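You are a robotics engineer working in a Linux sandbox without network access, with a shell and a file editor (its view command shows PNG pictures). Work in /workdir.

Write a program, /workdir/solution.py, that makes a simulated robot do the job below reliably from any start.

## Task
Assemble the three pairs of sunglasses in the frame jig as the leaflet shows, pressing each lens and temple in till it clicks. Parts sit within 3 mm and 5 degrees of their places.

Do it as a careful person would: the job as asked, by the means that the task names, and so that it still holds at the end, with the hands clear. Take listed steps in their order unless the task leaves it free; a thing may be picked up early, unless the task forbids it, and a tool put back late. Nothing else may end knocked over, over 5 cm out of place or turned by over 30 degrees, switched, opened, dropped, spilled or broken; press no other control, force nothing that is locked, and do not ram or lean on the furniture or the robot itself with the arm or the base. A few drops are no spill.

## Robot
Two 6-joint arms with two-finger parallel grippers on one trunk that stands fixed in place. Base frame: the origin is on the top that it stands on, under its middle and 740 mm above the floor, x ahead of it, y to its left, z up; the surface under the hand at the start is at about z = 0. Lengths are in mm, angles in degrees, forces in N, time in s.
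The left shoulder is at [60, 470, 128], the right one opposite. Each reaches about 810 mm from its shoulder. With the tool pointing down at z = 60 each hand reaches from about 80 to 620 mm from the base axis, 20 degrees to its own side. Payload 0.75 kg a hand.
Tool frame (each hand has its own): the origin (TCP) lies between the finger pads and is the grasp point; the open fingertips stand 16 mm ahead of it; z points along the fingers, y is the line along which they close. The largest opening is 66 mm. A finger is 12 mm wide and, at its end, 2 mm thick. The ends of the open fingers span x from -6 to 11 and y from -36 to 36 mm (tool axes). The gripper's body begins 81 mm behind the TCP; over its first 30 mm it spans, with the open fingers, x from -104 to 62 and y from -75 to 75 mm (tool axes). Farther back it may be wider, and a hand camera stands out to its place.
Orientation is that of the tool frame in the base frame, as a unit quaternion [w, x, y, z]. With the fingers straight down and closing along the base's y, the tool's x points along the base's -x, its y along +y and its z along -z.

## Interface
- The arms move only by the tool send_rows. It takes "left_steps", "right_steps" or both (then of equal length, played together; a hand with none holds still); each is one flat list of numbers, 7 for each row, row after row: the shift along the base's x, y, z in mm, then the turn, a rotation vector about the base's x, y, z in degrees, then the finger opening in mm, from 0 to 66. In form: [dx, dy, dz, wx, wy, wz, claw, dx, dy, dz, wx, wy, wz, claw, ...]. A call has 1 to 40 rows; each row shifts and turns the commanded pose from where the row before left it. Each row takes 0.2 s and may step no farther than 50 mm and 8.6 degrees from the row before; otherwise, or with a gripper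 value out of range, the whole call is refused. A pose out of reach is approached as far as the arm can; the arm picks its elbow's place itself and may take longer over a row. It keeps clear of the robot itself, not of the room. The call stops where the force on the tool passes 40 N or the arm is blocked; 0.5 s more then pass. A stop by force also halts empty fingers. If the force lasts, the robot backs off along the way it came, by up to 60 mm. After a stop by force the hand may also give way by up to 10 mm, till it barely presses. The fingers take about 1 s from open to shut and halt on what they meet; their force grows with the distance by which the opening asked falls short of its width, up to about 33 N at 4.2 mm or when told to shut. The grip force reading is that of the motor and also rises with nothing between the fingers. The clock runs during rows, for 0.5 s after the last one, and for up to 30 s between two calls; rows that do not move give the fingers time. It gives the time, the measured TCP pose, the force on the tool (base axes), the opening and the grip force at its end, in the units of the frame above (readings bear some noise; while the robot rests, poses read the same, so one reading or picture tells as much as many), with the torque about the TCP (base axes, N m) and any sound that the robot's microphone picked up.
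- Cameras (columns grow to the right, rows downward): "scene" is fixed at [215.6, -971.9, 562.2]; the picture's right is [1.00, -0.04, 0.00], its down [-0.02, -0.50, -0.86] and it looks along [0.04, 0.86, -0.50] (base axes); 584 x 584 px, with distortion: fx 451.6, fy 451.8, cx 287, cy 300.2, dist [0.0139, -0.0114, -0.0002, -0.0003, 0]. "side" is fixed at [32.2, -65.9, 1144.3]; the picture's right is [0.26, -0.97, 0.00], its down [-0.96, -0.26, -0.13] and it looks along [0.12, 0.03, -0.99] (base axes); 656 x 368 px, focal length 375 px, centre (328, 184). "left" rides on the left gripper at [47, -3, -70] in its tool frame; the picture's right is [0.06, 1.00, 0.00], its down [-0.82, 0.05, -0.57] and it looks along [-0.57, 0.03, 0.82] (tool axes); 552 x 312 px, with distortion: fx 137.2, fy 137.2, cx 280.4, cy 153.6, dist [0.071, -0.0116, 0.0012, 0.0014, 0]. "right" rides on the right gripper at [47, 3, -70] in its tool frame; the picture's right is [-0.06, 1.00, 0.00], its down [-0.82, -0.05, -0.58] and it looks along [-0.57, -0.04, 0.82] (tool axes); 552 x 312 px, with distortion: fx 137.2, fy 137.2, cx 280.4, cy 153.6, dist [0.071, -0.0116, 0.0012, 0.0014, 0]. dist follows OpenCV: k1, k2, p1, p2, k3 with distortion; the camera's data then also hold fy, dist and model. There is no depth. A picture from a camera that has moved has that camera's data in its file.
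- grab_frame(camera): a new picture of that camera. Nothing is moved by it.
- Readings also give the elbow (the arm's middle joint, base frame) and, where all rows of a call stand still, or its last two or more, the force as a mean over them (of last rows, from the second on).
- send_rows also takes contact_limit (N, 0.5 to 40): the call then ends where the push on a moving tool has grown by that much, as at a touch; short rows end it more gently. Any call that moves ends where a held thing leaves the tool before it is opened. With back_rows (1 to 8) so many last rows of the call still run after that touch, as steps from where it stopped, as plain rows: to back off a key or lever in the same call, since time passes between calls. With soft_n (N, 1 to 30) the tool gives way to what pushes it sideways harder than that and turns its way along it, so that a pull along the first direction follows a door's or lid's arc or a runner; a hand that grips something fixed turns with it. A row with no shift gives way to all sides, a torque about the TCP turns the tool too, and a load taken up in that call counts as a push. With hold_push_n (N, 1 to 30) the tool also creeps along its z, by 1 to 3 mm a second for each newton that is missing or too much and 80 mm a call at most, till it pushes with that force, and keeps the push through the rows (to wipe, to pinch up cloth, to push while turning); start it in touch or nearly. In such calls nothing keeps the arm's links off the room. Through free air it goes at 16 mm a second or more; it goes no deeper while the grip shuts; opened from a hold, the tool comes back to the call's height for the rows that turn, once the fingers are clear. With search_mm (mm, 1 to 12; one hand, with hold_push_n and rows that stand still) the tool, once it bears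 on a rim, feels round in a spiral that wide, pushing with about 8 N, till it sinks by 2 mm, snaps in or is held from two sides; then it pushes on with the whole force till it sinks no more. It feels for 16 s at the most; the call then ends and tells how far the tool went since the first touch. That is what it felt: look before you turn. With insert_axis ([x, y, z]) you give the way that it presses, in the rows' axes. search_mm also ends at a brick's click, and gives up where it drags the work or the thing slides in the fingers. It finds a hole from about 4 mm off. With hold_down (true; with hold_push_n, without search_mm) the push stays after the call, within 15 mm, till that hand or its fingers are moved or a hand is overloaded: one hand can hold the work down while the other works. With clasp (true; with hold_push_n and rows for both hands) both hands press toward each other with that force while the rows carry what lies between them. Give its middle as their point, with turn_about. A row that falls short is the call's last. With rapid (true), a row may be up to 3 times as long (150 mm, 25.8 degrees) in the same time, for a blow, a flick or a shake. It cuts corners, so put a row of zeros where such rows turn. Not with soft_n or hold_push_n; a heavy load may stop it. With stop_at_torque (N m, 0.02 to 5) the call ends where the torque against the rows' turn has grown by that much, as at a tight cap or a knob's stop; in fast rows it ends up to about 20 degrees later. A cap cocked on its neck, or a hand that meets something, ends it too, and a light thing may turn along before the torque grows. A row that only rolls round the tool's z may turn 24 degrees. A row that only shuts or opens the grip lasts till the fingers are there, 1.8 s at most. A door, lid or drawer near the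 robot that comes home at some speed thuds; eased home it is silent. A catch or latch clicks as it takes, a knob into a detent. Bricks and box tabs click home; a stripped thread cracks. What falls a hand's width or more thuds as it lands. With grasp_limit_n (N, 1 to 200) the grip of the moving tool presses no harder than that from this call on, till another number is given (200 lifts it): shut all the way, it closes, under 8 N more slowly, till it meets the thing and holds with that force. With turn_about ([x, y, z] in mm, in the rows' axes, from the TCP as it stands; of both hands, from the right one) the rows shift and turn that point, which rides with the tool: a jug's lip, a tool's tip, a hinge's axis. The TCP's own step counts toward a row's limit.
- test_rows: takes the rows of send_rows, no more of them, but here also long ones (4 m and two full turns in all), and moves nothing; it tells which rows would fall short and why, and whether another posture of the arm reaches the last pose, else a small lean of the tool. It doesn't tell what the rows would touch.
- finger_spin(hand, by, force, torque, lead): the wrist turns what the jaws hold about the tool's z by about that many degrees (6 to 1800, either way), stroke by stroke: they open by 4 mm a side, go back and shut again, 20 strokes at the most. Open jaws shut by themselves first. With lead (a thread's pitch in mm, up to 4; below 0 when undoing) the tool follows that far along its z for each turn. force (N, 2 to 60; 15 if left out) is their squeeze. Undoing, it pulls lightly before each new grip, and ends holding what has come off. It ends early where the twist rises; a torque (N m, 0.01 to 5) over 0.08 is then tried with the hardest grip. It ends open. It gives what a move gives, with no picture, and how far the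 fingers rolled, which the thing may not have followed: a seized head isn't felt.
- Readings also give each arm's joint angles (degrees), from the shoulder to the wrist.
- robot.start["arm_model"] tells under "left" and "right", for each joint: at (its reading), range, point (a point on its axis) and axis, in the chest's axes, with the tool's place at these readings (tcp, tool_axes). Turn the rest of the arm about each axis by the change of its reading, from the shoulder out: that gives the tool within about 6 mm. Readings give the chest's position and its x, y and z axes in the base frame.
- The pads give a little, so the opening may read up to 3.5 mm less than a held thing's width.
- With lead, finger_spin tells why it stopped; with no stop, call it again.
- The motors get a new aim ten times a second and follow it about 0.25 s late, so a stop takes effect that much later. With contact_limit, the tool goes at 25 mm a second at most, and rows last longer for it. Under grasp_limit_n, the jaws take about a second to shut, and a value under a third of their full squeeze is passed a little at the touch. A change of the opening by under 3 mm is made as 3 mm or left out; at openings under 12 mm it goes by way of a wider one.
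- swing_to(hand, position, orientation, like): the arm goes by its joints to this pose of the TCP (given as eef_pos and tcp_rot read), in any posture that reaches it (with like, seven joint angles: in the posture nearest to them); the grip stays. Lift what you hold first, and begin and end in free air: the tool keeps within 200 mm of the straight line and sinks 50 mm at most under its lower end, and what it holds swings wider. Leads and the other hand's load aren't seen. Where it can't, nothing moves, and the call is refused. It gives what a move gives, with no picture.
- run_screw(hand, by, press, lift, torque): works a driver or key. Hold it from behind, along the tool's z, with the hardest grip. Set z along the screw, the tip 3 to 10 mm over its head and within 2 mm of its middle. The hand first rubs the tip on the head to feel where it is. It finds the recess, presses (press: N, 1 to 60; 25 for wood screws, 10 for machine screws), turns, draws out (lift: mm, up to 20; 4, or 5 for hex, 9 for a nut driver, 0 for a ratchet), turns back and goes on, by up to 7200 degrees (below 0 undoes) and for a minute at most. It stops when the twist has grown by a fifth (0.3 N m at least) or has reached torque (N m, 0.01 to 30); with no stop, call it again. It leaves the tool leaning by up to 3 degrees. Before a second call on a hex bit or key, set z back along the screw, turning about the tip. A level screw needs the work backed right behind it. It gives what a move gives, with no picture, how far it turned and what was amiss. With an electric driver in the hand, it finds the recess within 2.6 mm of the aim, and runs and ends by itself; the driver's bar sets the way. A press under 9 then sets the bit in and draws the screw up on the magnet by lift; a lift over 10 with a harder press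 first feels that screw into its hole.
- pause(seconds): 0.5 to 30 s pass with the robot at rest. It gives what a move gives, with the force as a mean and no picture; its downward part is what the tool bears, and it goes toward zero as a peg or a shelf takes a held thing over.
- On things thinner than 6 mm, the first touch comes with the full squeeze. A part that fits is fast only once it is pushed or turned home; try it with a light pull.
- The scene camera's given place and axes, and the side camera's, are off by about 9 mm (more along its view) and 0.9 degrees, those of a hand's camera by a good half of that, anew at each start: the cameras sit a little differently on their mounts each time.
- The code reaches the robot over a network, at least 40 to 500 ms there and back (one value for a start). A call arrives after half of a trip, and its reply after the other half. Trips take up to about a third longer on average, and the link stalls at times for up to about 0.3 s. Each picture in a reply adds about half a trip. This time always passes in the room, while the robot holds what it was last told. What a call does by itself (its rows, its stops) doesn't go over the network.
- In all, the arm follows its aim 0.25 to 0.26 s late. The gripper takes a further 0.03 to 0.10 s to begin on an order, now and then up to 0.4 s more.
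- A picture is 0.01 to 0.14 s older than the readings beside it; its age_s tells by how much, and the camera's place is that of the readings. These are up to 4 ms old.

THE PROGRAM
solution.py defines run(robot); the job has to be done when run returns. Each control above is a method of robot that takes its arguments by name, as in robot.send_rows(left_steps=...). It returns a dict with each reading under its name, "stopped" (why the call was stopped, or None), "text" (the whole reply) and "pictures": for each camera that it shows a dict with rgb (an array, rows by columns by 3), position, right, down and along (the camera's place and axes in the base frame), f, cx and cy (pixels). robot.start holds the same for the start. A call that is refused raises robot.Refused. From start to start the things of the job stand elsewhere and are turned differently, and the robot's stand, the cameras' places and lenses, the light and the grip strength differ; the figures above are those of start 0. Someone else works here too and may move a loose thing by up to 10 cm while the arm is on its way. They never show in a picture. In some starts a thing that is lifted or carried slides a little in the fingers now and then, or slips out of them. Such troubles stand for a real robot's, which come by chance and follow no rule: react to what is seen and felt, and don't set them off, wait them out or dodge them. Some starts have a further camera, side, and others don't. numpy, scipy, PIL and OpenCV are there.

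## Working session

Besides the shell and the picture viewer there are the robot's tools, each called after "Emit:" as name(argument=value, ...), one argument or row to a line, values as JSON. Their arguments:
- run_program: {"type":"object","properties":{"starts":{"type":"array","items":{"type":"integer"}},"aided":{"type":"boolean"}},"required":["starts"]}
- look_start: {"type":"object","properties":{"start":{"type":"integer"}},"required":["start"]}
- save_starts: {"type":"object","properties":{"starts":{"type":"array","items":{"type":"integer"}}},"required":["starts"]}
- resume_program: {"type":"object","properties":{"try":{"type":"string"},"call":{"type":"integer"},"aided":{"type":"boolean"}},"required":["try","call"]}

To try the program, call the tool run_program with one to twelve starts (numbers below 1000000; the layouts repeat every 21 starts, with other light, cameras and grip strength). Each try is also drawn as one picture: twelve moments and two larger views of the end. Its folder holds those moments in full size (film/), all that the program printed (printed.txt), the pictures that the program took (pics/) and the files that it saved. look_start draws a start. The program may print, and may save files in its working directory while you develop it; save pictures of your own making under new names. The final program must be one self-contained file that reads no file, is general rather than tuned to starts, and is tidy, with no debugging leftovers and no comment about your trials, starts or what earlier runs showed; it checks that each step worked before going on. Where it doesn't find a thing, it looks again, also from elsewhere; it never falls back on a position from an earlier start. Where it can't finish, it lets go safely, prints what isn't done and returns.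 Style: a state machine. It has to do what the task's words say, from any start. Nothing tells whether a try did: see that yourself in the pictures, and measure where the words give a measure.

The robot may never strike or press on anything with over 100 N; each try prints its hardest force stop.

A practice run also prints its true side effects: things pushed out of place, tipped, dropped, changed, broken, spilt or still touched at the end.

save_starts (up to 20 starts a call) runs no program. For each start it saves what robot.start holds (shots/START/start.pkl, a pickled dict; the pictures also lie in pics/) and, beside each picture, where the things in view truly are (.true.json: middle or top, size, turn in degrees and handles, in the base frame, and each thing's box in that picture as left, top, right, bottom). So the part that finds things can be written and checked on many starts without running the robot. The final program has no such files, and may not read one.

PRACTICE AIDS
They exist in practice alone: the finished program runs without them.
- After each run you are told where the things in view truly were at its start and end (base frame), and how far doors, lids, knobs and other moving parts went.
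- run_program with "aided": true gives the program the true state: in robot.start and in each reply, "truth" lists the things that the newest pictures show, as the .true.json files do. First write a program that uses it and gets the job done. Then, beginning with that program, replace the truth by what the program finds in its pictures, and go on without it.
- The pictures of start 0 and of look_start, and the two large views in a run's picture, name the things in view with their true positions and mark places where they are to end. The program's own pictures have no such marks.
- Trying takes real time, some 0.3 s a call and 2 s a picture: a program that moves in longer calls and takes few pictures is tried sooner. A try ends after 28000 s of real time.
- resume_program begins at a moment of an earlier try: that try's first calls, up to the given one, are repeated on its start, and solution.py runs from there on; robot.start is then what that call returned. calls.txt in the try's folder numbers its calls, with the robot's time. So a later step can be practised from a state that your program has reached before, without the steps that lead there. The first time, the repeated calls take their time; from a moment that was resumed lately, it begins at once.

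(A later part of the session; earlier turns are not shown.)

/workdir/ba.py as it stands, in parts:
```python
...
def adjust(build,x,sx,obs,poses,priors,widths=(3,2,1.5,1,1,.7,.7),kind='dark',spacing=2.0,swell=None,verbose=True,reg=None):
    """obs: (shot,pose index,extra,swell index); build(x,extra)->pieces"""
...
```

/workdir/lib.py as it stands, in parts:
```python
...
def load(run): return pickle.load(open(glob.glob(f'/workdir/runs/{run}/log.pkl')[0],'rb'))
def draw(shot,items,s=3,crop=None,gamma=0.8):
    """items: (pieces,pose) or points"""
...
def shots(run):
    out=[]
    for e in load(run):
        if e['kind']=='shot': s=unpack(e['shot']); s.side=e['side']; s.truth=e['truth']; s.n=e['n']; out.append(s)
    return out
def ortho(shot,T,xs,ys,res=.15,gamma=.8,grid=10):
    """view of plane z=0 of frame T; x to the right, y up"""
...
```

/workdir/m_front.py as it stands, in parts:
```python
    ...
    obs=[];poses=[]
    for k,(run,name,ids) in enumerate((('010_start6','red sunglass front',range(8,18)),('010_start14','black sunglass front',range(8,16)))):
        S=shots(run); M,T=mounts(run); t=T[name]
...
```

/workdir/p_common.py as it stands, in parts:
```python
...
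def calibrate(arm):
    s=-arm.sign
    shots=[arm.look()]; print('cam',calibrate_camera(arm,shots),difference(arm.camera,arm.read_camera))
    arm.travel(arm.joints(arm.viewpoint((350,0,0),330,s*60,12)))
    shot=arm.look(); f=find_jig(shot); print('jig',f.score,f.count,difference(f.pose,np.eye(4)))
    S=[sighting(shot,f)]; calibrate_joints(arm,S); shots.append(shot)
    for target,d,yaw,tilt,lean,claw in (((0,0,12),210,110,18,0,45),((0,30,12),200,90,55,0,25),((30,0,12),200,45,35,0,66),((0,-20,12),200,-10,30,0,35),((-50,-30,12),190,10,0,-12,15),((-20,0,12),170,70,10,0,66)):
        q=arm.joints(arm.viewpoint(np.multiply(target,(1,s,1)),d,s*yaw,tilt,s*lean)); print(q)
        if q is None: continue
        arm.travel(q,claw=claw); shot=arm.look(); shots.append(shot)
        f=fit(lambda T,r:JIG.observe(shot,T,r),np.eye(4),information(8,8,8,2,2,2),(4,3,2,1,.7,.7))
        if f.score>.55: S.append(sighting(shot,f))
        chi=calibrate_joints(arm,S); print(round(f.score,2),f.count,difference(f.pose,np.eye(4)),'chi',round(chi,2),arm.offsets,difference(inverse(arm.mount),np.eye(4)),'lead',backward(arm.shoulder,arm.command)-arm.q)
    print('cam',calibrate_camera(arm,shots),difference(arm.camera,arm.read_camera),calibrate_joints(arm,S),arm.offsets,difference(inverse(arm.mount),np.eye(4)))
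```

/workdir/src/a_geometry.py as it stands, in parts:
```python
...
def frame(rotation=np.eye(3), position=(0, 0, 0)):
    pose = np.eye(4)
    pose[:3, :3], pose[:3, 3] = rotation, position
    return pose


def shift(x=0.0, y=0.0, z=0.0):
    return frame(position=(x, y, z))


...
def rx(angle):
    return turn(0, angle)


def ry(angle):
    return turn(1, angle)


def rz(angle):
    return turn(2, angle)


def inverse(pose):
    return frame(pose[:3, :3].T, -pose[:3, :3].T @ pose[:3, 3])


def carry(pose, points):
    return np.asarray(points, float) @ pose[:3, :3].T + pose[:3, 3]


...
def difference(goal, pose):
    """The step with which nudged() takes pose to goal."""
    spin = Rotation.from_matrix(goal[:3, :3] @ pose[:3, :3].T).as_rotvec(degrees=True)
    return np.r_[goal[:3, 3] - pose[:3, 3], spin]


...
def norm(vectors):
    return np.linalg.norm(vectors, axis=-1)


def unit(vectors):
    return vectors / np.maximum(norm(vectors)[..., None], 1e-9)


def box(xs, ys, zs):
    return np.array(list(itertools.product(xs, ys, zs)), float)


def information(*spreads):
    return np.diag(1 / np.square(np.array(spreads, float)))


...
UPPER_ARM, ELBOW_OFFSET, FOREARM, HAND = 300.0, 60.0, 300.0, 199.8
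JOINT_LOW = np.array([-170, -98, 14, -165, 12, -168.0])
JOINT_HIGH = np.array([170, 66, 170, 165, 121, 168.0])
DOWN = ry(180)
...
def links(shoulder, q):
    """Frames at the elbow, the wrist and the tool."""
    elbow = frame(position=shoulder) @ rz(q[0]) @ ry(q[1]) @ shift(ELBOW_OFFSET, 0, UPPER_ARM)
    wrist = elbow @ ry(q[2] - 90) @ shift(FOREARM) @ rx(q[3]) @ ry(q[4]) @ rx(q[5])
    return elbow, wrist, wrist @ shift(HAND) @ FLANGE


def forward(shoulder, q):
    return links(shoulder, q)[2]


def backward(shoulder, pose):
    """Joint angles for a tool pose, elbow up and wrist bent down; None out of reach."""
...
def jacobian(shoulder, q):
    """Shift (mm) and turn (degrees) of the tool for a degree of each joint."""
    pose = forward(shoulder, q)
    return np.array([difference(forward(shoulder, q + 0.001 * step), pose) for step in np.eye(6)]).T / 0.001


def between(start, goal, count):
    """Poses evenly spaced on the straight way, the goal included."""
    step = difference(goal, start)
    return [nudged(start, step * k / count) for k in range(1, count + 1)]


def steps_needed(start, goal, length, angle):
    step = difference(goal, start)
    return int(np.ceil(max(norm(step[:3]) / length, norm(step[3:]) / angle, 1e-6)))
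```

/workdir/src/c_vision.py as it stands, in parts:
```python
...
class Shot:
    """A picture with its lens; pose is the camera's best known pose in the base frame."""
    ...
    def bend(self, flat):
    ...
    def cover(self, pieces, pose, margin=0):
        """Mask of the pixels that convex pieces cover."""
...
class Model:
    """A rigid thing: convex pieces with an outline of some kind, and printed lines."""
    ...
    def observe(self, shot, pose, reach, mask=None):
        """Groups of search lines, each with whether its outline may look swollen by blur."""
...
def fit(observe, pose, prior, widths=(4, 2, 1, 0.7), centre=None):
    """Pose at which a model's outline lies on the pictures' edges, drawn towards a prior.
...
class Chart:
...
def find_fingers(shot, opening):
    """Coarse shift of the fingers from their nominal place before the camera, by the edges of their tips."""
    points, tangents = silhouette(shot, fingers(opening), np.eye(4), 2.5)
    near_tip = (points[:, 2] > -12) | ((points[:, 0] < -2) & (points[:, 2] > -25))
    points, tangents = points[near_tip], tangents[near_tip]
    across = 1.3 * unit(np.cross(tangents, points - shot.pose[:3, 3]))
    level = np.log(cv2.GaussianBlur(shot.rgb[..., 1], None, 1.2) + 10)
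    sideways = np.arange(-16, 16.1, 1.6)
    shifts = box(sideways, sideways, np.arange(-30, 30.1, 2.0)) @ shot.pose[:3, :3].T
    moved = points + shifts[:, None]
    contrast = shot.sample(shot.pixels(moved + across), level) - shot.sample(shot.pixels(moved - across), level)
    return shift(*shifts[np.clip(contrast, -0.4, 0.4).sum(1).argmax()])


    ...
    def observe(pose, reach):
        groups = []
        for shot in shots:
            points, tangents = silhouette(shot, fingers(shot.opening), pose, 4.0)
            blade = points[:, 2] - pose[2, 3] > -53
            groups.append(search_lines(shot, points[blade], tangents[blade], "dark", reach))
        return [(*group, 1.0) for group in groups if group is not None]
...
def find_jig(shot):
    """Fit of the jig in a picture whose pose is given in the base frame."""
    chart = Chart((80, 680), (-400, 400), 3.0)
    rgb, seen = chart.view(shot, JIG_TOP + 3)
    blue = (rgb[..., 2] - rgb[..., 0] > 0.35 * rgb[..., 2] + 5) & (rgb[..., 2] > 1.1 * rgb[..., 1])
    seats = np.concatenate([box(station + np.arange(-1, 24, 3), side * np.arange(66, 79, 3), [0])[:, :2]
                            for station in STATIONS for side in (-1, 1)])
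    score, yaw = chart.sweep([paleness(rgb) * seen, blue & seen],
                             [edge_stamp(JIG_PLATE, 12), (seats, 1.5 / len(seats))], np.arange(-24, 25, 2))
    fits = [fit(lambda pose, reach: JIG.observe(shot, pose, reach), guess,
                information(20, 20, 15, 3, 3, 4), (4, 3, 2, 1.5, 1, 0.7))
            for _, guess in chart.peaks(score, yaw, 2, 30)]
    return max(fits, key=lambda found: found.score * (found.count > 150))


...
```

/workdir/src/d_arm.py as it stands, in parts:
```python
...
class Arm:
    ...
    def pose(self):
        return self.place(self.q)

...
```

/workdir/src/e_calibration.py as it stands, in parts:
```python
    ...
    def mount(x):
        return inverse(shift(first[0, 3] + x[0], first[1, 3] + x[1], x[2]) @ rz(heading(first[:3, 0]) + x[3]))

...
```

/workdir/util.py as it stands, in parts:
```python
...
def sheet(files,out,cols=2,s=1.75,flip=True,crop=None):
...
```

View /workdir/v/a.png

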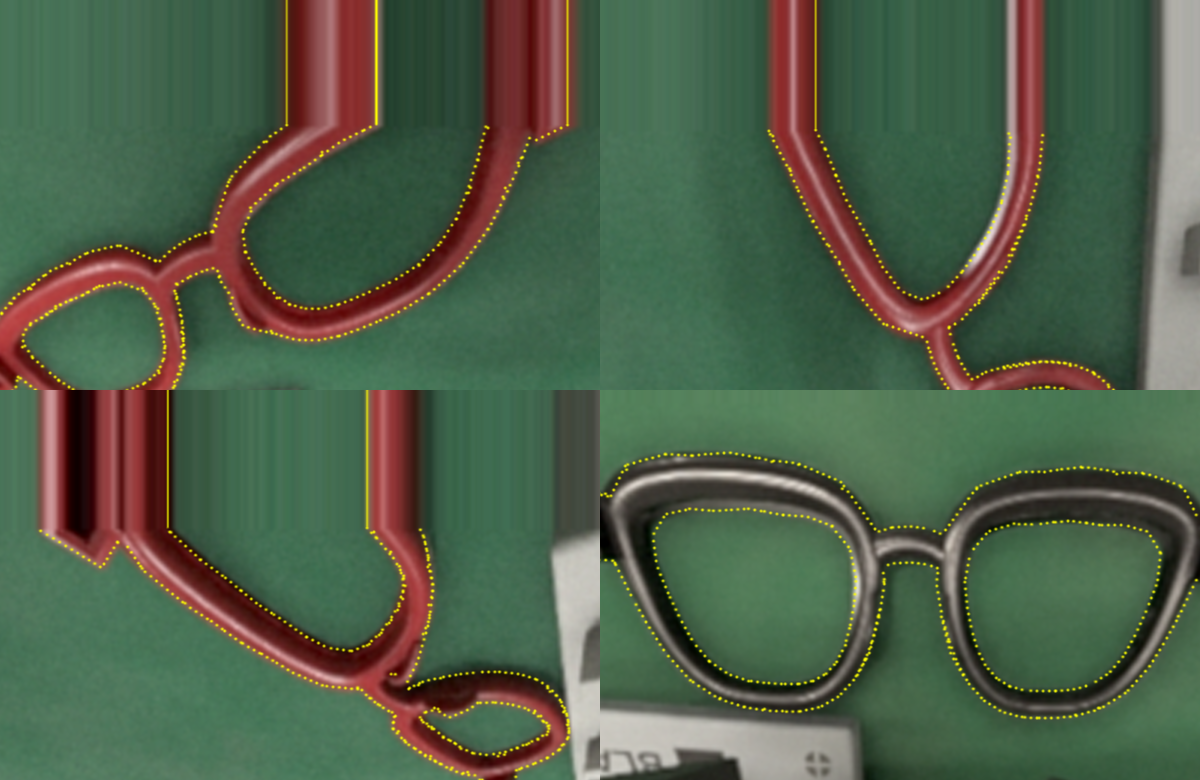

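```bash
cd /workdir; cat > t12.py <<'E'
from lib import *
B=[box((-32,32),(-75,75),(-111,-81)),box((30,62),(-16,16),(-100,-62)),box((-112,-55),(-22,22),(-145,-92)),box((-55,0),(-20,20),(-145,-111)),box((-30,30),(-30,30),(-215,-111))]
def wire(b):
    P=[]
    for i,j in itertools.combinations(range(8),2):
        if (b[i]!=b[j]).sum()==1: P.append(np.linspace(b[i],b[j],int(norm(b[i]-b[j])/4)+2))
    return np.concatenate(P)
ims=[]
for k,cam,side in ((5,'side','left'),(17,'side','right'),(0,'scene','right'),(3,'scene','left'),(10,'scene','left'),(9,'scene','right')):
    st=pickle.load(open(f'shots/{k}/start.pkl','rb'))
    if cam not in st['pictures']: cam='scene'
    s=Shot(st['pictures'][cam]); w,x,y,z=st[side+'_tcp_rot']; T=frame(Rotation.from_quat([x,y,z,w]).as_matrix(),st[side+'_eef_pos'])
    ims.append(draw(s,[carry(T,np.concatenate([wire(b) for b in B]))],s=3,crop=(160,160),gamma=.5))
sheet(ims,'v/a.png',cols=3,s=1,flip=False)
E
rm v/a.png; python t12.py
```

```text
(no output)
```

View /workdir/v/a.png

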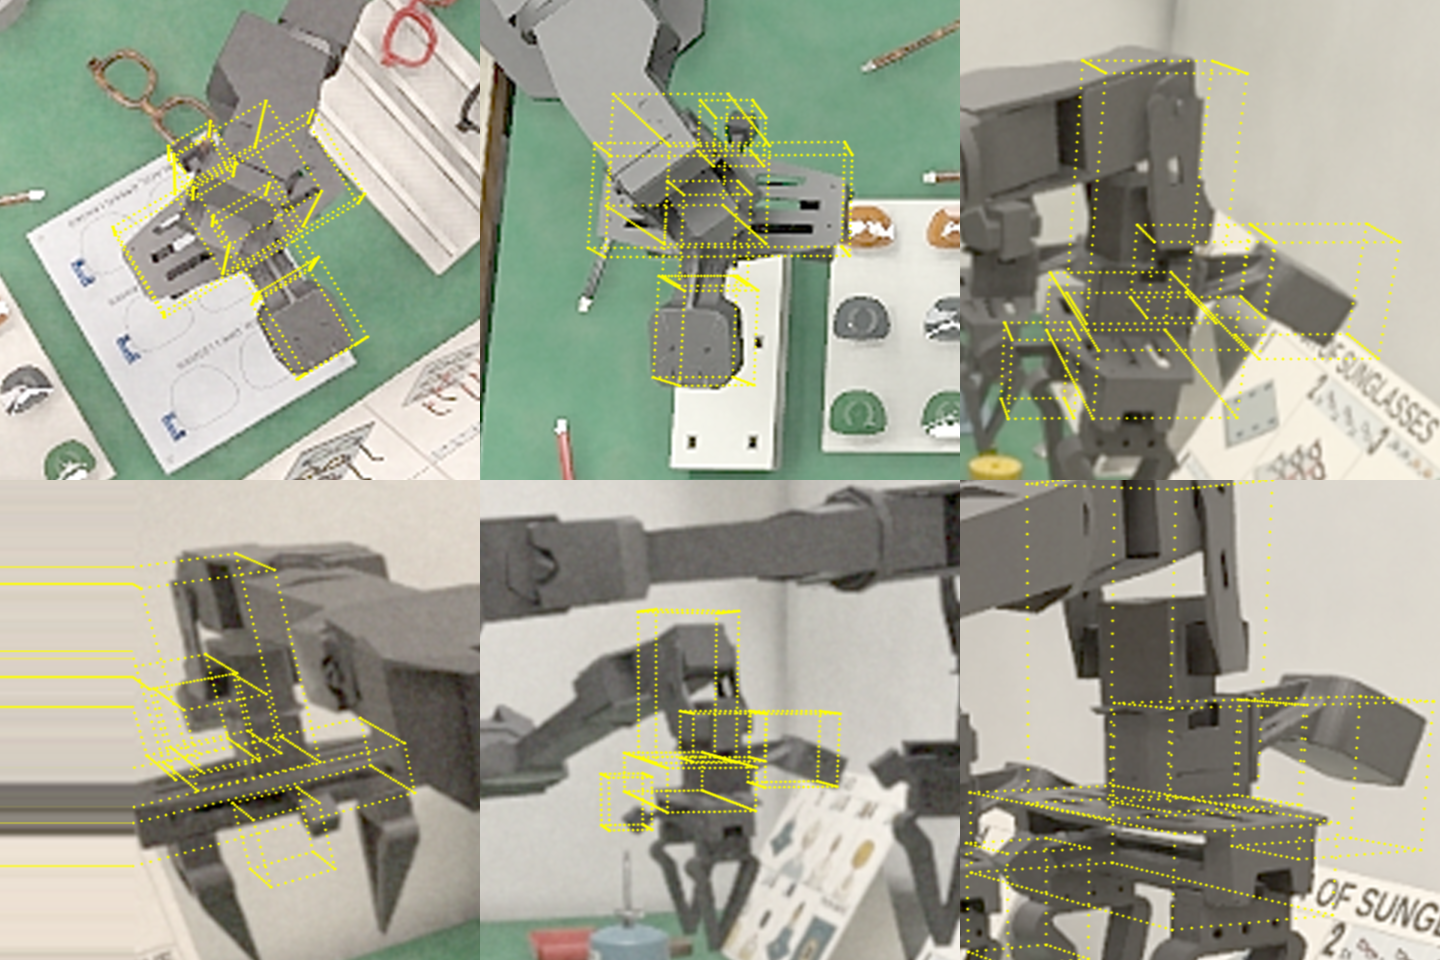

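```bash
cd /workdir; cat > t13.py <<'E'
from lib import *
S=shots('010_start6')
print([(i,s.side[0],s.pose[:3,3].round().tolist()) for i,s in enumerate(S[:26]) if i<8 or i>17])
sheet([cv2.putText(draw(S[i],[],s=1),str(i),(5,25),0,1,(0,255,255),2) for i in (1,3,4,19,21,22)],'v/a.png',cols=2,s=1.4,flip=False)
E
rm v/a.png; python t13.py
```

```text
[(0, 'l', [244.0, 14.0, 284.0]), (1, 'l', [300.0, 81.0, 312.0]), (2, 'l', [25.0, 81.0, 218.0]), (3, 'l', [-1.0, 143.0, 108.0]), (4, 'l', [-63.0, 92.0, 158.0]), (5, 'l', [-114.0, -2.0, 185.0]), (6, 'l', [-61.0, 65.0, 195.0]), (7, 'l', [-40.0, 45.0, 187.0]), (18, 'r', [245.0, -425.0, 328.0]), (19, 'r', [299.0, -82.0, 320.0]), (20, 'r', [22.0, -77.0, 211.0]), (21, 'r', [-3.0, -136.0, 104.0]), (22, 'r', [-64.0, -87.0, 150.0]), (23, 'r', [-113.0, 3.0, 180.0]), (24, 'r', [-60.0, -62.0, 186.0]), (25, 'r', [-40.0, -40.0, 179.0])]
```

View /workdir/v/a.png

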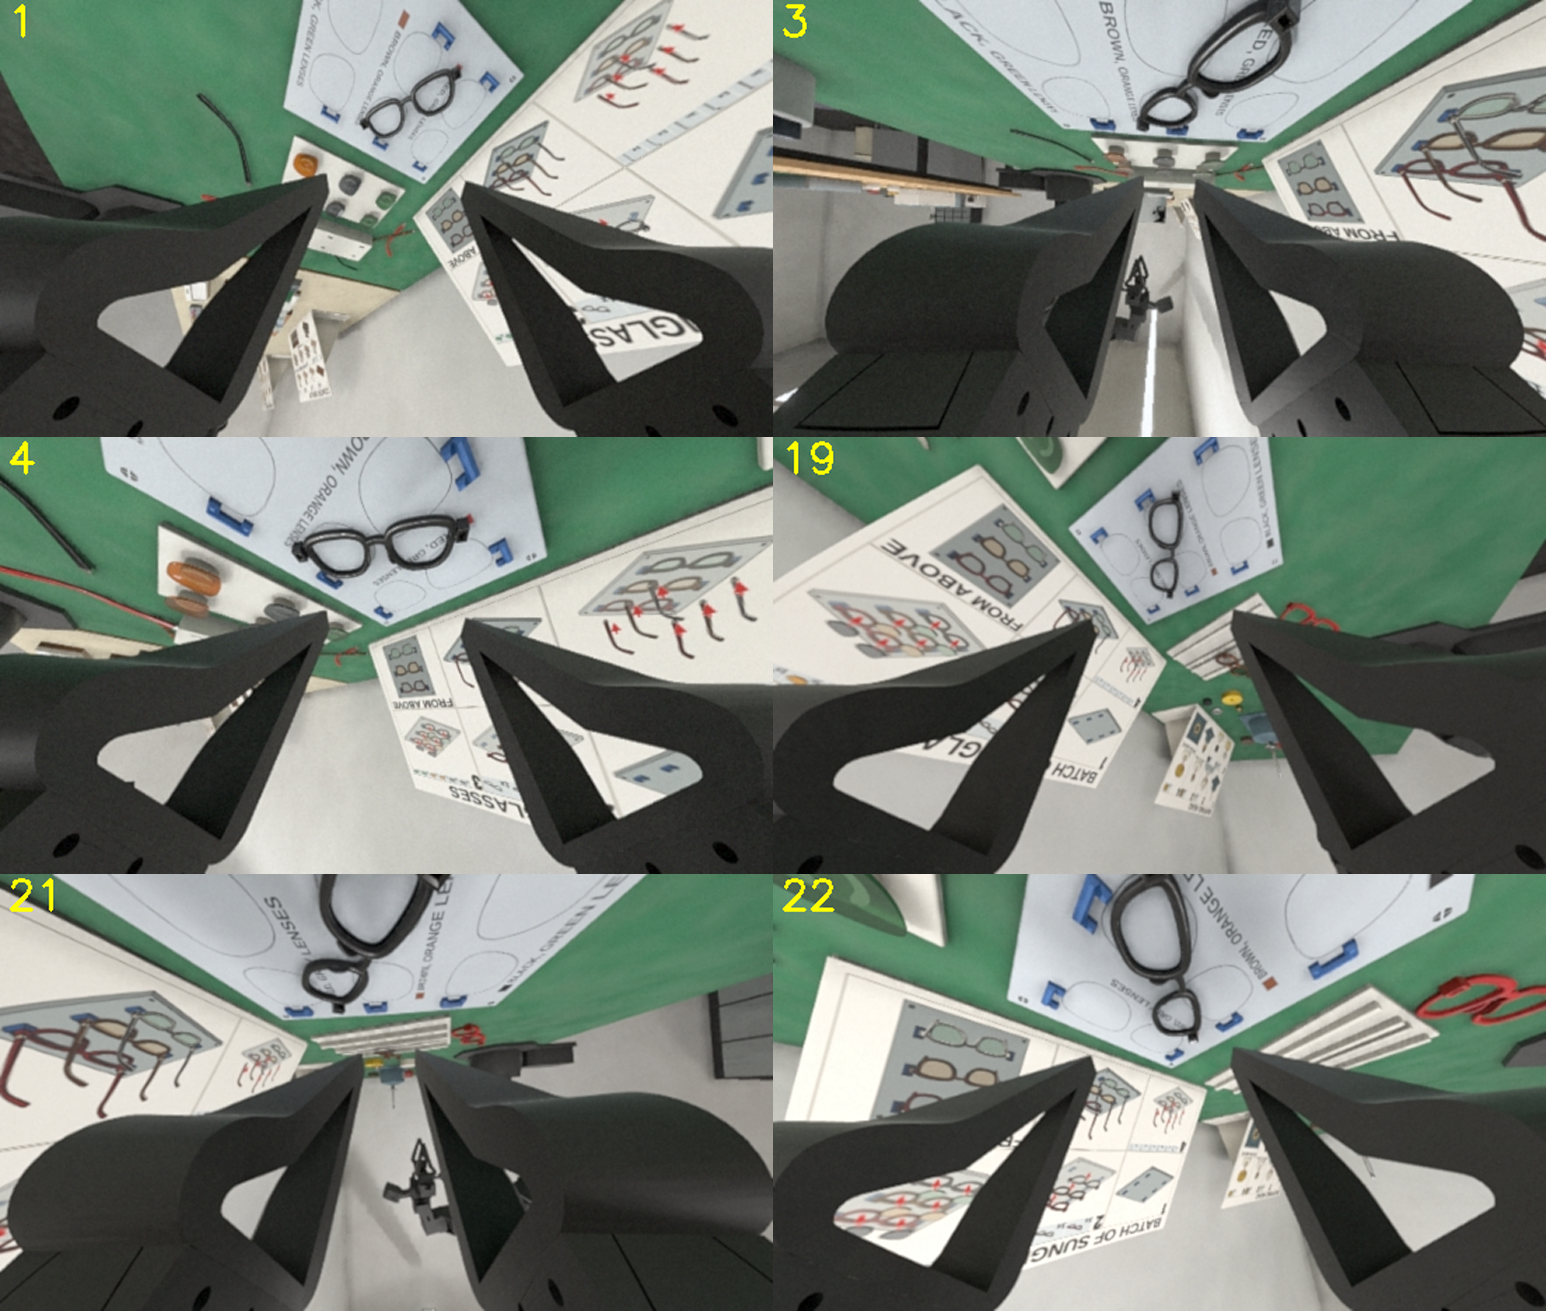

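```bash
cd /workdir; cat > t13.py <<'E'
from lib import *
S=shots('010_start6')
def ray(s,u):
    f=least_squares(lambda p:s.bend(p)-u,(np.array(u)-s.centre)/s.focal).x
    return s.pose[:3,3],s.pose[:3,:3]@np.r_[f,1]
def hit(s,u,ax,v): o,d=ray(s,u); return o+d*(v-o[ax])/d[ax]
a=hit(S[22],(40.7,58.6),2,1); b=hit(S[22],(307,152),2,1); print(a,b,hit(S[4],(263.6,147),2,1),hit(S[21],(220.7,118),2,1),hit(S[3],(349,115),2,1))
print(hit(S[22],(287,252),1,b[1]),hit(S[4],(296.4,250),1,a[1]))
# fixtures
for name,guess,size,ids in (('tray',(0,-200),(212,134,8),[20,23,24,25,26,27,28,29]),('rest',(0,250),(230,160,8),[2,5,6,7,8,9,10,11,12,20,22]),('holder',(30,-335),(200,80,34),[23,24,25,26,27,28])):
    from ba import adjust
    build=lambda x,e=None:[box((-x[0]/2,x[0]/2),(-x[1]/2,x[1]/2),(0,x[2]))]
    m=Model(build(size),'pale'); sh=[S[i] for i in ids]
    f=max((fit(lambda P,r:[g for s in sh for g in m.observe(s,P,r)],shift(guess[0]+dx,guess[1]+dy)@rz(a),information(20,20,.1,.01,.01,10),(6,4,3,2)) for dx in (-20,0,20) for dy in (-20,0,20) for a in (0,15)),key=lambda f:f.score)
    x,P,sd=adjust(build,size,[6,6,4],[(s,i,None,0) for i,s in enumerate(sh)],[f.pose]*len(sh),[information(1,1,.3,.1,.1,.5)]*len(sh),kind='pale',verbose=False,swell=.1)
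    print(name,f.score,f.count,difference(f.pose,np.eye(4)),x,sd)
E
python t13.py; python - <<'E'
import json,glob
for n in ('rest','holder'):
    print(n,{tuple(t['size']) for f in glob.glob('/workdir/shots/*/pics/000_scene.true.json') for t in json.load(open(f))['things'] if n in t['name']})
print({t['name'] for f in glob.glob('/workdir/shots/*/pics/000_s*.true.json') for t in json.load(open(f))['things']})
E
```

```text
[ 171.87 -191.89    1.  ] [157.87 221.84   1.  ] [ 165.81 -190.22    1.  ] [155.16 219.01   1.  ] [ 166.94 -197.31    1.  ]
[256.66 221.84 256.08] [ 321.06 -191.89  266.93]
tray 0.7340217863283207 736 [  -2.3  -200.29    0.01    0.      0.      0.02] [213.16 135.57   6.45] [1.46 0.47 0.45]
rest 0.824622763296481 823 [  3.94 242.77  -0.14  -0.     0.    15.28] [229.64 159.56   6.81] [0.56 0.41 0.28]
holder 0.9226674500004393 422 [  18.09 -341.9    -0.01    0.     -0.      0.13] [199.7   79.55  33.63] [1.36 0.82 0.36]
rest {(136.0, 210.0, 23.0), (160.0, 230.0, 18.0)}
holder {(80.0, 200.0, 34.0)}
{'red left-hand plug-in temple', 'black sunglass front', 'front rest', 'brown right-hand plug-in temple', 'orange right-hand lens', 'lens rest', 'black left-hand plug-in temple', 'brown sunglass front', 'grey left-hand lens', 'red sunglass front', 'orange left-hand lens', 'green right-hand lens', 'black right-hand plug-in temple', 'grey right-hand lens', 'temple holder', 'red right-hand plug-in temple', 'spacer collar', 'green left-hand lens', 'sunglasses leaflet', 'cotton mop', 'brown left-hand plug-in temple'}
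```

```bash
cd /workdir; python - <<'E'
import json,glob
for k in range(21):
    T={t['name']:t for f in glob.glob(f'/workdir/shots/{k}/pics/000_*.true.json') for t in json.load(open(f))['things']}
    print(k,*[f"{n.split()[0][:4]} {T[n]['centre']} {T[n]['yaw']}"+(f" {T[n]['size']} {T[n]['tilt']}" if 'leaf' in n else '') for n in ('sunglasses leaflet','lens rest','temple holder','front rest') if n in T],sep=' | ')
print({(t['name'],tuple(t['centre'])) for f in glob.glob('/workdir/shots/*/pics/000_*.true.json') for t in json.load(open(f))['things'] if not any(w in t['name'] for w in ('lens','front','temple','leaflet'))}.__repr__()[:1500])
E
```

```text
0 | fron [336.0, 248.0, 9.0] -91.0
1
2 | temp [375.0, -322.0, 17.0] -90.0
3
4
5 | temp [375.0, -322.0, 17.0] -90.0
6 | temp [375.0, -322.0, 17.0] -90.0
7 | temp [375.0, -322.0, 17.0] -90.0
8 | temp [375.0, -322.0, 17.0] -90.0
9 | temp [375.0, -322.0, 17.0] -90.0
10 | temp [403.0, -319.0, 17.0] -92.0
11
12
13 | fron [341.0, 275.0, 9.0] -82.0
14 | temp [375.0, -322.0, 17.0] -90.0
15 | lens [355.0, -180.0, 12.0] -90.0
16
17 | temp [375.0, -322.0, 17.0] -90.0
18 | temp [321.0, -387.0, 17.0] -93.0
19 | temp [375.0, -322.0, 17.0] -90.0
20
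{('cotton mop', (415.0, 490.0, 9.0)), ('cotton mop', (415.0, 440.0, 9.0)), ('spacer collar', (415.0, 470.0, 8.0))}
```

```bash
cd /workdir
cat > src/b_models.py <<'E'
# ---------------------------------------------------------------- shapes of the things

def oval(harmonics, angles):
    """Points of a closed curve given by the Fourier terms of its radius."""
    radius = harmonics[0] + sum(c * np.cos(k * angles) + s * np.sin(k * angles)
                                for k, (c, s) in enumerate(harmonics[1:], 1))
    return np.c_[radius * np.cos(angles), radius * np.sin(angles)]


def level(points, height):
    return np.c_[points, np.full(len(points), height)]


def prism(profile, ys):
    """Corners of an (x, z) profile drawn out along y."""
    return np.array([(x, y, z) for y in ys for x, z in profile], float)


def tube(sections):
    """Convex pieces between a row of cross-sections."""
    return [np.r_[a, b] for a, b in zip(sections, sections[1:])]


def mirrored(pieces, side):
    return [piece * [1, side, 1] for piece in pieces]


def skin(xs, ys, zs, spacing):
    """Points on the faces of a box."""
    points = box(*[np.linspace(a, b, int(np.ceil((b - a) / spacing)) + 1) for a, b in (xs, ys, zs)])
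    return points[((points == points.min(0)) | (points == points.max(0))).any(1)]


# The jig's frame: origin at mat level under the middle station, x towards the fronts' top edge.
JIG_TOP, EYE_CENTRE = 12.0, 34.5
STATIONS = {"red": 80.0, "brown": 0.0, "black": -80.0}
LENS_COLOURS = {"red": "grey", "brown": "orange", "black": "green"}
PRINTED_EYE = (27.67, (0, 0.72), (-2.32, -0.37), (-1.57, 0.01), (-0.89, 0.01), (0.47, -0.12), (0.28, 0.08), (0.1, 0))
JIG_PLATE = box((-125.3, 122.7), (-97, 97), (0, JIG_TOP))
SEATS = [box((station - 1, station + 23), (65 * side, 78 * side), (JIG_TOP, 20))
         for station in STATIONS.values() for side in (1, -1)]

TRAY_PLATE, POST_TOP = box((-105, 105), (-68, 68), (0, 6)), 23.3
REST_PLATE, RAIL_TOP = box((-115, 115), (-80, 80), (0, 6.5)), 18.0
HOLDER = box((-100, 100), (-40, 40), (0, 34))
LEAFLET, LEAFLET_LEAN = box((0, 40), (-210, 210), (0, 290)), 22.0


def printed_lines():
    angles = np.linspace(0, 2 * np.pi, 44, endpoint=False)
    ring, ahead = oval(PRINTED_EYE, angles), oval(PRINTED_EYE, angles + 0.01)
    points, tangents = [], []
    for station, side in itertools.product(STATIONS.values(), (-1, 1)):
        points.append(level((ring + [station, EYE_CENTRE]) * [1, side], JIG_TOP))
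        tangents.append(level(unit(ahead - ring) * [1, side], 0))
    return np.concatenate(points), np.concatenate(tangents)


# A front lies on its face, its left eye at +y. A lens has the axes of its front.
EYE = (20.08, (-0.6, 0.71), (-2.73, -0.43), (-1.29, -0.03), (-0.74, 0.12), (0.55, -0.14), (0.44, 0.08), (0.14, 0))
AROUND = np.linspace(0, 2 * np.pi, 29)
RIM_TOP, LENS_THICKNESS, SOCKET_MOUTH = 5.7, 2.5, np.array([10.9, 66.4, 11.8])


def eye_ring(outward):
    """The edge of the left eye's opening, moved outward by some millimetres."""
    normals = unit(oval(EYE, AROUND + 0.01) - oval(EYE, AROUND - 0.01))[:, ::-1] * [1, -1]
    return oval(EYE, AROUND) + normals * np.reshape(outward, (-1, 1))


def front_pieces():
    wall = 6.46 + 0.98 * np.cos(AROUND) + 0.28 * np.cos(2 * AROUND) - 0.19 * np.cos(3 * AROUND)
    profile = [(0, 0.7), (0.9, 0), (wall - 1, 0), (wall, 3.1), (wall, 4.8),
               (wall - 0.85, RIM_TOP), (1.8, RIM_TOP), (0, 2.4)]
    rim = np.stack([level(eye_ring(outward) + [0, EYE_CENTRE], z) for outward, z in profile], 1)
    bridge = [prism([(x + 3 * np.cos(a), 3 + 3.6 * np.sin(a)) for a in np.radians(np.arange(0, 360, 45))], [y])
              for x, y in ((11.2, 0), (10.9, 4), (9.5, 9.5))]
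    hinge = [box((5.6, 16.2), (62.5, 70.3), (0, SOCKET_MOUTH[2])), box((5.6, 16.2), (60, 62.5), (0, 6.5))]
    nose_pad = np.array([(-4.9, 8.9, 10.5), (-9.1, 12.2, 8.3), (-0.5, 6.9, 7.3), (-9, 9.8, 7.5), (0, 9.5, 5), (-15, 14, 5)])
    half = tube(rim) + tube(bridge) + hinge + [nose_pad]
    return half + mirrored(half, -1)


def front_spine():
    half = np.r_[level(eye_ring(3.3)[1:] + [0, EYE_CENTRE], 3), [(11, 2.5, 3), (11, 66.5, 3), (11, 66.5, 8)]]
    return np.r_[half, half * [1, -1, 1]]


def lens_pieces(side):
    ring = eye_ring(0.6)
    return mirrored([np.r_[level(ring, 0), level(ring, LENS_THICKNESS)]], side)


def lens_spine(side):
    return level(np.r_[eye_ring(-3)[1:], 0.65 * eye_ring(0)[1::2]] * [1, side], 1.2)


# A temple stands on its plug, its hook towards -x. Knots of the right one: x, y, z, half width, half thickness.
TEMPLE = np.array([(0, 0, 12, 4.2, 1.6), (0, 0, 35, 3.8, 1.6), (0, 0, 60, 3.3, 1.5), (0.4, 1, 82, 2.8, 1.4),
                   (-0.5, 2.1, 94, 2.65, 1.35), (-4.1, 3.4, 105, 2.55, 1.4), (-8.9, 4.3, 113.5, 2.9, 1.5),
                   (-13.8, 5.2, 120, 3.35, 1.5), (-24.6, 7, 132.5, 3.95, 1.7), (-32.9, 8.9, 142, 3.7, 1.8)])
PLUG_LENGTH = 6.0


def temple_pieces(side):
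    across = unit(np.gradient(TEMPLE[:, :3] * [1, 0, 1], axis=0))[:, ::-1] * [1, 0, -1]
    octagon = [(1, 0.45), (0.7, 1), (-0.7, 1), (-1, 0.45), (-1, -0.45), (-0.7, -1), (0.7, -1), (1, -0.45)]
    arm = np.stack([TEMPLE[:, :3] + u * across * TEMPLE[:, 3:4] + v * TEMPLE[:, 4:] * [0, 1, 0] for u, v in octagon], 1)
    metal = [box((-2.8, 2.8), (-1.3, 1.3), (0, PLUG_LENGTH)), box((-4.3, 4.3), (-2.3, 2.3), (PLUG_LENGTH, 12))]
    return mirrored(metal + tube(arm), -side)


def temple_spine(side):
    heights = np.arange(2, 143, 3.5)
    return np.stack([np.interp(heights, np.r_[0, TEMPLE[:, 2]], np.r_[0, TEMPLE[:, k]]) for k in range(3)], 1) * [1, -side, 1]


# The hand, in the tool's frame.
FINGERTIP, SHUT_OVERLAP, PAD_MIDDLE = 16.9, 2.1, 3.6
FINGER = [
    np.r_[box((-1.44, 8.58), (-0.13, 1.82), [FINGERTIP]),
          [(-31.2, 8.29, -65.8), (13.2, 8.29, -65.8), (18.7, 23.92, -33.7), (-15.4, 23.92, -29.8), (14.6, 23.92, -65.8)]],
    prism([(17.7, -58.7), (21.2, -58.0), (23.9, -56.4), (25.4, -54.8), (26.5, -52.9), (27.1, -50.8),
           (27.4, -48.3), (26.9, -45.5), (25.4, -42.5), (16.6, -33.2)], (12, 26.51)),
    box((-0.4, 19.6), (12, 26.51), (-71.8, -54.8)),
]
FINGER_SKIN = np.r_[
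    np.concatenate([skin((-1.5 - 0.36 * back, 8.6 + 0.2 * back), (0.1 * back, 1.8 + 0.47 * back),
                         (FINGERTIP - back,) * 2, 3.5 + 0.2 * back) for back in (0, 3, 7, 12, 18, 26, 35, 45)]),
    skin((-31, 28), (8, 27), (-70, -38), 16), skin((-26, 26), (0, 42), (-84, -68), 18)]
HAND_BOXES = [((-30, 30), (-75, 75), (-111, -81)), ((30, 62), (-14, 14), (-96, -64)),
              ((-106, -52), (-23, 23), (-145, -95)), ((-52, -30), (-18, 18), (-145, -111)),
              ((-30, 30), (-30, 30), (-222, -111))]
HAND_SKIN = np.concatenate([skin(*limits, 16) for limits in HAND_BOXES])
FOREARM_SKIN = skin((40, FOREARM), (-32, 32), (-25, 25), 26)


def fingers(opening):
    half = (opening if opening > 0.3 else -SHUT_OVERLAP) / 2
    return [(piece + [0, half, 0]) * [1, side, 1] for side in (1, -1) for piece in FINGER]


def finger_skin(opening):
    half = FINGER_SKIN + [0, opening / 2, 0]
    return np.r_[half, half * [1, -1, 1]]
E
sed -i 's/for station in STATIONS for side in (-1, 1)\])/for station in STATIONS.values() for side in (-1, 1)])/; s/\blevel = colours/light = colours/; s/level\[:/light[:/g; s/level = np.log/light = np.log/; s/, level) - shot.sample(shot.pixels(moved - across), level)/, light) - shot.sample(shot.pixels(moved - across), light)/' src/c_vision.py; grep -n "level" src/c_vision.py
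cat > src/d_arm.py <<'E'
# ---------------------------------------------------------------- an arm

class Setback(Exception):
    """A step did not go as planned and has to be tried anew."""


FRICTION_BAND = np.array([0.16, 0.92, 0.58, 0.25, 0.32, 0.26])
JOINT_STIFFNESS = np.array([43.0, 265.0, 227.0, 78.0, 37.0, 10.4])
OPEN = 66.0


class Friction:
    """Running estimate of how far each joint's aim has to lie from the joint: a lead, plus or minus a band."""

    def __init__(self):
        self.state = np.c_[[0, -0.2, -0.3, 0, 0, 0], FRICTION_BAND]
        self.spread = np.array([np.diag([band, 0.4 * band]) ** 2 for band in FRICTION_BAND])

    def gap(self, way):
        return self.state[:, 0] + way * self.state[:, 1]

    def learn(self, way, gap, noise, drift):
        """Takes in the gaps at which joints came to rest after a move in the given ways."""
        self.spread += (drift * FRICTION_BAND[:, None, None] * np.diag([1, 0.4])) ** 2
        rows = np.c_[np.abs(way), way]
        shared = np.einsum("nij,nj->ni", self.spread, rows)
        gain = shared / ((shared * rows).sum(1) + (noise * FRICTION_BAND + 0.02) ** 2)[:, None]
        self.state += gain * (gap - self.gap(way))[:, None]
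        self.state[:, 1] = np.clip(self.state[:, 1], 0.3 * FRICTION_BAND, 3 * FRICTION_BAND)
        self.spread -= gain[:, :, None] * shared[:, None]


class Arm:
    """One arm with its camera. Poses are true ones in the jig's frame, joints are as they are read."""

    def __init__(self, robot, side):
        self.robot, self.side, self.sign = robot, side, 1 if side == "left" else -1
        start = robot.start
        self.shoulder = np.add(start["chest position"], start["arm_model"][side]["point"][1])
        self.mount, self.offsets, self.friction = np.eye(4), np.zeros(6), Friction()
        self.claw, self.load, self.grip = OPEN, None, np.eye(4)
        self.note(start)
        self.command = self.read_pose
        self.read_camera = self.camera = inverse(self.read_pose) @ Shot(start["pictures"][side]).pose

    def note(self, reply):
        w, x, y, z = reply[self.side + "_tcp_rot"]
        self.read_pose = frame(Rotation.from_quat([x, y, z, w]).as_matrix(), reply[self.side + "_eef_pos"])
        self.q = backward(self.shoulder, self.read_pose)
        self.opening, self.reply = reply[self.side + "_grip_width"], reply

    def place(self, q):
        return self.mount @ forward(self.shoulder, q + self.offsets)

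    @property
    def pose(self):
        return self.place(self.q)

    @property
    def aim(self):
        return backward(self.shoulder, self.command)

    def joints(self, pose):
        """Joints for a pose; None where it is out of reach."""
        q = backward(self.shoulder, inverse(self.mount) @ pose)
        if q is None or (q - self.offsets < JOINT_LOW).any() or (q - self.offsets > JOINT_HIGH).any():
            return None
        return q - self.offsets

    def reach(self, pose):
        q = self.joints(pose)
        if q is None:
            raise Setback(f"the {self.side} arm cannot reach that far")
        return q

    def bulk(self, q):
        """Points on the hand's body and the forearm."""
        elbow, _, tool = links(self.shoulder, q + self.offsets)
        return carry(self.mount, np.r_[carry(tool, HAND_SKIN), carry(elbow @ ry(q[2] - 90), FOREARM_SKIN)])

    def anchor(self):
        """Gives the arm an absolute goal where it is, so that its commanded pose is known exactly."""
        goal = forward(self.shoulder, self.q + self.friction.gap(0))
        x, y, z, w = Rotation.from_matrix(goal[:3, :3]).as_quat().tolist()
        self.note(self.robot.swing_to(hand=self.side, position=goal[:3, 3].tolist(), orientation=[w, x, y, z],
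                                      like=self.reply[self.side + "_joint angles"]))
        self.command = goal

    def play(self, aims, **options):
        """Sends one row for each joint aim; tells whether all of them ran."""
        for first in range(0, len(aims), 40):
            rows, command = [], self.command
            for aim in aims[first:first + 40]:
                goal = forward(self.shoulder, aim)
                rows += [*difference(goal, command), self.claw]
                command = goal
            self.note(self.robot.send_rows(**{self.side + "_steps": [float(v) for v in rows]}, **options))
            self.command = self.read_pose if self.reply["stopped"] else command
            if self.reply["stopped"]:
                return False
        return True

    def paced(self, aims, length=45.0, angle=8.2):
        """The aims with as many between them as the limits of a row ask for."""
        rows, last = [], self.aim
        for aim in aims:
            ways = [forward(self.shoulder, q) for q in np.linspace(last, aim, 9)]
            longest = np.max([(norm(step[:3]) / length, norm(step[3:]) / angle)
                              for step in map(difference, ways[1:], ways)])
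            rows += list(np.linspace(last, aim, int(8 * longest) + 2)[1:])
            last = aim
        return rows

    def drive(self, aims, length=45.0):
        if not self.play(self.paced(aims, length)):
            raise Setback(f"the {self.side} arm was stopped on its way")

    def travel(self, waypoints):
        """A quick move by the joints through free air."""
        last_leg = waypoints[-1] - [self.q, *waypoints][-2]
        way = np.sign(last_leg) * (np.abs(last_leg) > FRICTION_BAND)
        aims = [q + self.friction.gap(0) for q in waypoints[:-1]] + 2 * [waypoints[-1] + self.friction.gap(way)]
        self.drive(aims, 45.0 if self.load is None else 32.0)
        self.friction.learn(way, self.aim - self.q, 0.35, 0.35)

    def line(self, goal, pace):
        """Joints along the straight way to a pose, and the way each joint turns there."""
        poses = between(self.pose, goal, steps_needed(self.pose, goal, pace, pace / 2))
        path = np.array([self.q] + [self.reach(pose) for pose in poses])
        return path, np.clip(np.diff(path, axis=0) * len(poses) / 0.04, -1, 1)

    def glide(self, goal, pace=6.0, force=None):
        """A straight move in which each joint's aim leads it by its friction, ending in a push if one is given."""
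        path, ways = self.line(goal, pace)
        aims = [q + self.friction.gap(way) for q, way in zip(path, [ways[0], *ways])]
        if force is not None:
            aims += list(aims[-1] + np.linspace(0, 1, 2 + int(norm(force) / 3))[1:, None] * self.strain(force))
        self.drive(aims + aims[-1:])

    def strain(self, force):
        """The turn of the joints' aims with which the fingertips exert a force."""
        slopes = jacobian(self.shoulder, self.q)
        levers = slopes[:3] + np.radians(np.cross(slopes[3:].T, FINGERTIP * self.read_pose[:3, 2])).T
        return np.degrees(np.degrees(levers.T @ (force @ self.mount[:3, :3])) / 1000 / JOINT_STIFFNESS)

    def relax(self):
        """Puts each aim in the middle of its joint's band, so that the arm neither presses nor creeps."""
        self.drive([self.q + self.friction.gap(0)])

    def settle(self, goal, point=(0, 0, FINGERTIP), tolerance=0.4, steps=8):
        """Small steps until a point that rides with the tool stands as it does in the goal."""
        weights = np.array([1, 1, 0.5, 0.5, 0.5, 0.5])
        for step in range(steps + 1):
            miss = difference(goal @ shift(*point), self.pose @ shift(*point))
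            if norm(weights * miss) < tolerance or step == steps:
                break
            slopes = np.array([difference(self.place(self.q + 0.01 * unit_step) @ shift(*point), self.pose @ shift(*point))
                               for unit_step in np.eye(6)]).T * 100 * weights[:, None]
            turns = self.worthwhile(slopes, weights * miss, tolerance)
            way, before = np.sign(turns), self.q
            aim = self.q + turns + self.friction.gap(way)
            self.drive([aim - [0, 0.45 * (way[1] or 1), 0, 0, 0, 0], aim, aim])
            moved = self.q - before
            way = np.where(way == 0, np.sign(moved) * (np.abs(moved) > 0.15), way)
            self.friction.learn(way, self.aim - self.q, 0.1, 0.12)
        return miss

    @staticmethod
    def worthwhile(slopes, miss, tolerance):
        """Turns that remove most of a miss with as few and as smooth-running joints as will do."""
        cost = (0.5 * tolerance) ** 2 * (0.15 + FRICTION_BAND * norm(slopes.T) / 3)
        best, turns = np.inf, np.zeros(6)
        for used in map(np.array, itertools.product((0, 1), repeat=6)):
            chosen = slopes * used
            trial = np.linalg.solve(chosen.T @ chosen + 1e-3 * np.eye(6), chosen.T @ miss)
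            total = norm(chosen @ trial - miss) ** 2 + cost @ used
            if used.any() and total < best:
                best, turns = total, trial
        return turns

    def set_claw(self, claw, rows=3, **options):
        """Opens or shuts the fingers while the arm stands still."""
        self.claw = claw
        self.play([self.aim] * rows, **options)

    def look(self):
        """A picture with the fingers masked out."""
        shot = Shot(self.robot.grab_frame(camera=self.side)["pictures"][self.side])
        self.q = shot.q = backward(self.shoulder, shot.pose @ inverse(self.read_camera))
        shot.opening, shot.tool = self.opening, self.pose
        shot.pose = shot.tool @ self.camera
        shot.free &= 1 - shot.cover(fingers(self.opening), shot.tool, 2)
        return shot


def viewpoint(target, distance, yaw, tilt=0.0, lean=0.0):
    """Tool pose from which the camera has a clear sight of a point."""
    return shift(*target) @ rz(yaw) @ DOWN @ ry(-tilt) @ rx(lean) @ shift(0.1 * distance - 47, 0, 70 - distance)
E
sed -i 's/arm.viewpoint/viewpoint/g' p_common.py; python -c "
from lib import *
print(len(HAND_SKIN),len(FINGER_SKIN),len(FOREARM_SKIN),len(front_spine()),np.concatenate(front_pieces()).min(0),np.concatenate(front_pieces()).max(0))
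import json; st=pickle.load(open('shots/0/start.pkl','rb')); print(st.keys()); print(st['left_joint angles'])"
```

```text
193:    """A level grid of cells on which pictures are laid out as if seen from straight above."""
436 158 114 62 [-24.2 -70.3  -0.6] [23.38 70.3  11.8 ]
dict_keys(['stopped', 'text', 't', 'left_eef_pos', 'left_tcp_rot', 'left_force', 'left_ft_torque', 'left_grip_width', 'left_gripper_force', 'left_joint angles', 'left_elbow', 'right_eef_pos', 'right_tcp_rot', 'right_force', 'right_ft_torque', 'right_grip_width', 'right_gripper_force', 'right_joint angles', 'right_elbow', 'chest position', 'chest axes', 'pictures', 'arm_model'])
[53.8, 26.7, 0.0, 54.7, 0.0, 99.3, 53.7]
```

```bash
cd /workdir; cat > t13.py <<'E'
from lib import *
S=shots('010_start6')
F=shift(3.94,242.77,0)@rz(15.28); T=shift(-2.3,-200.29,0)
sheet([ortho(S[5],F@shift(0,0,18),(-125,125),(-90,90),.5),ortho(S[6],F@shift(0,0,18),(-125,125),(-90,90),.5),ortho(S[25],T@shift(0,0,23.3),(-125,125),(-90,90),.5),ortho(S[26],T@shift(0,0,23.3),(-125,125),(-90,90),.5)],'v/a.png',cols=2,s=1,flip=False)
E
rm v/a.png; python t13.py
```

```text
(no output)
```

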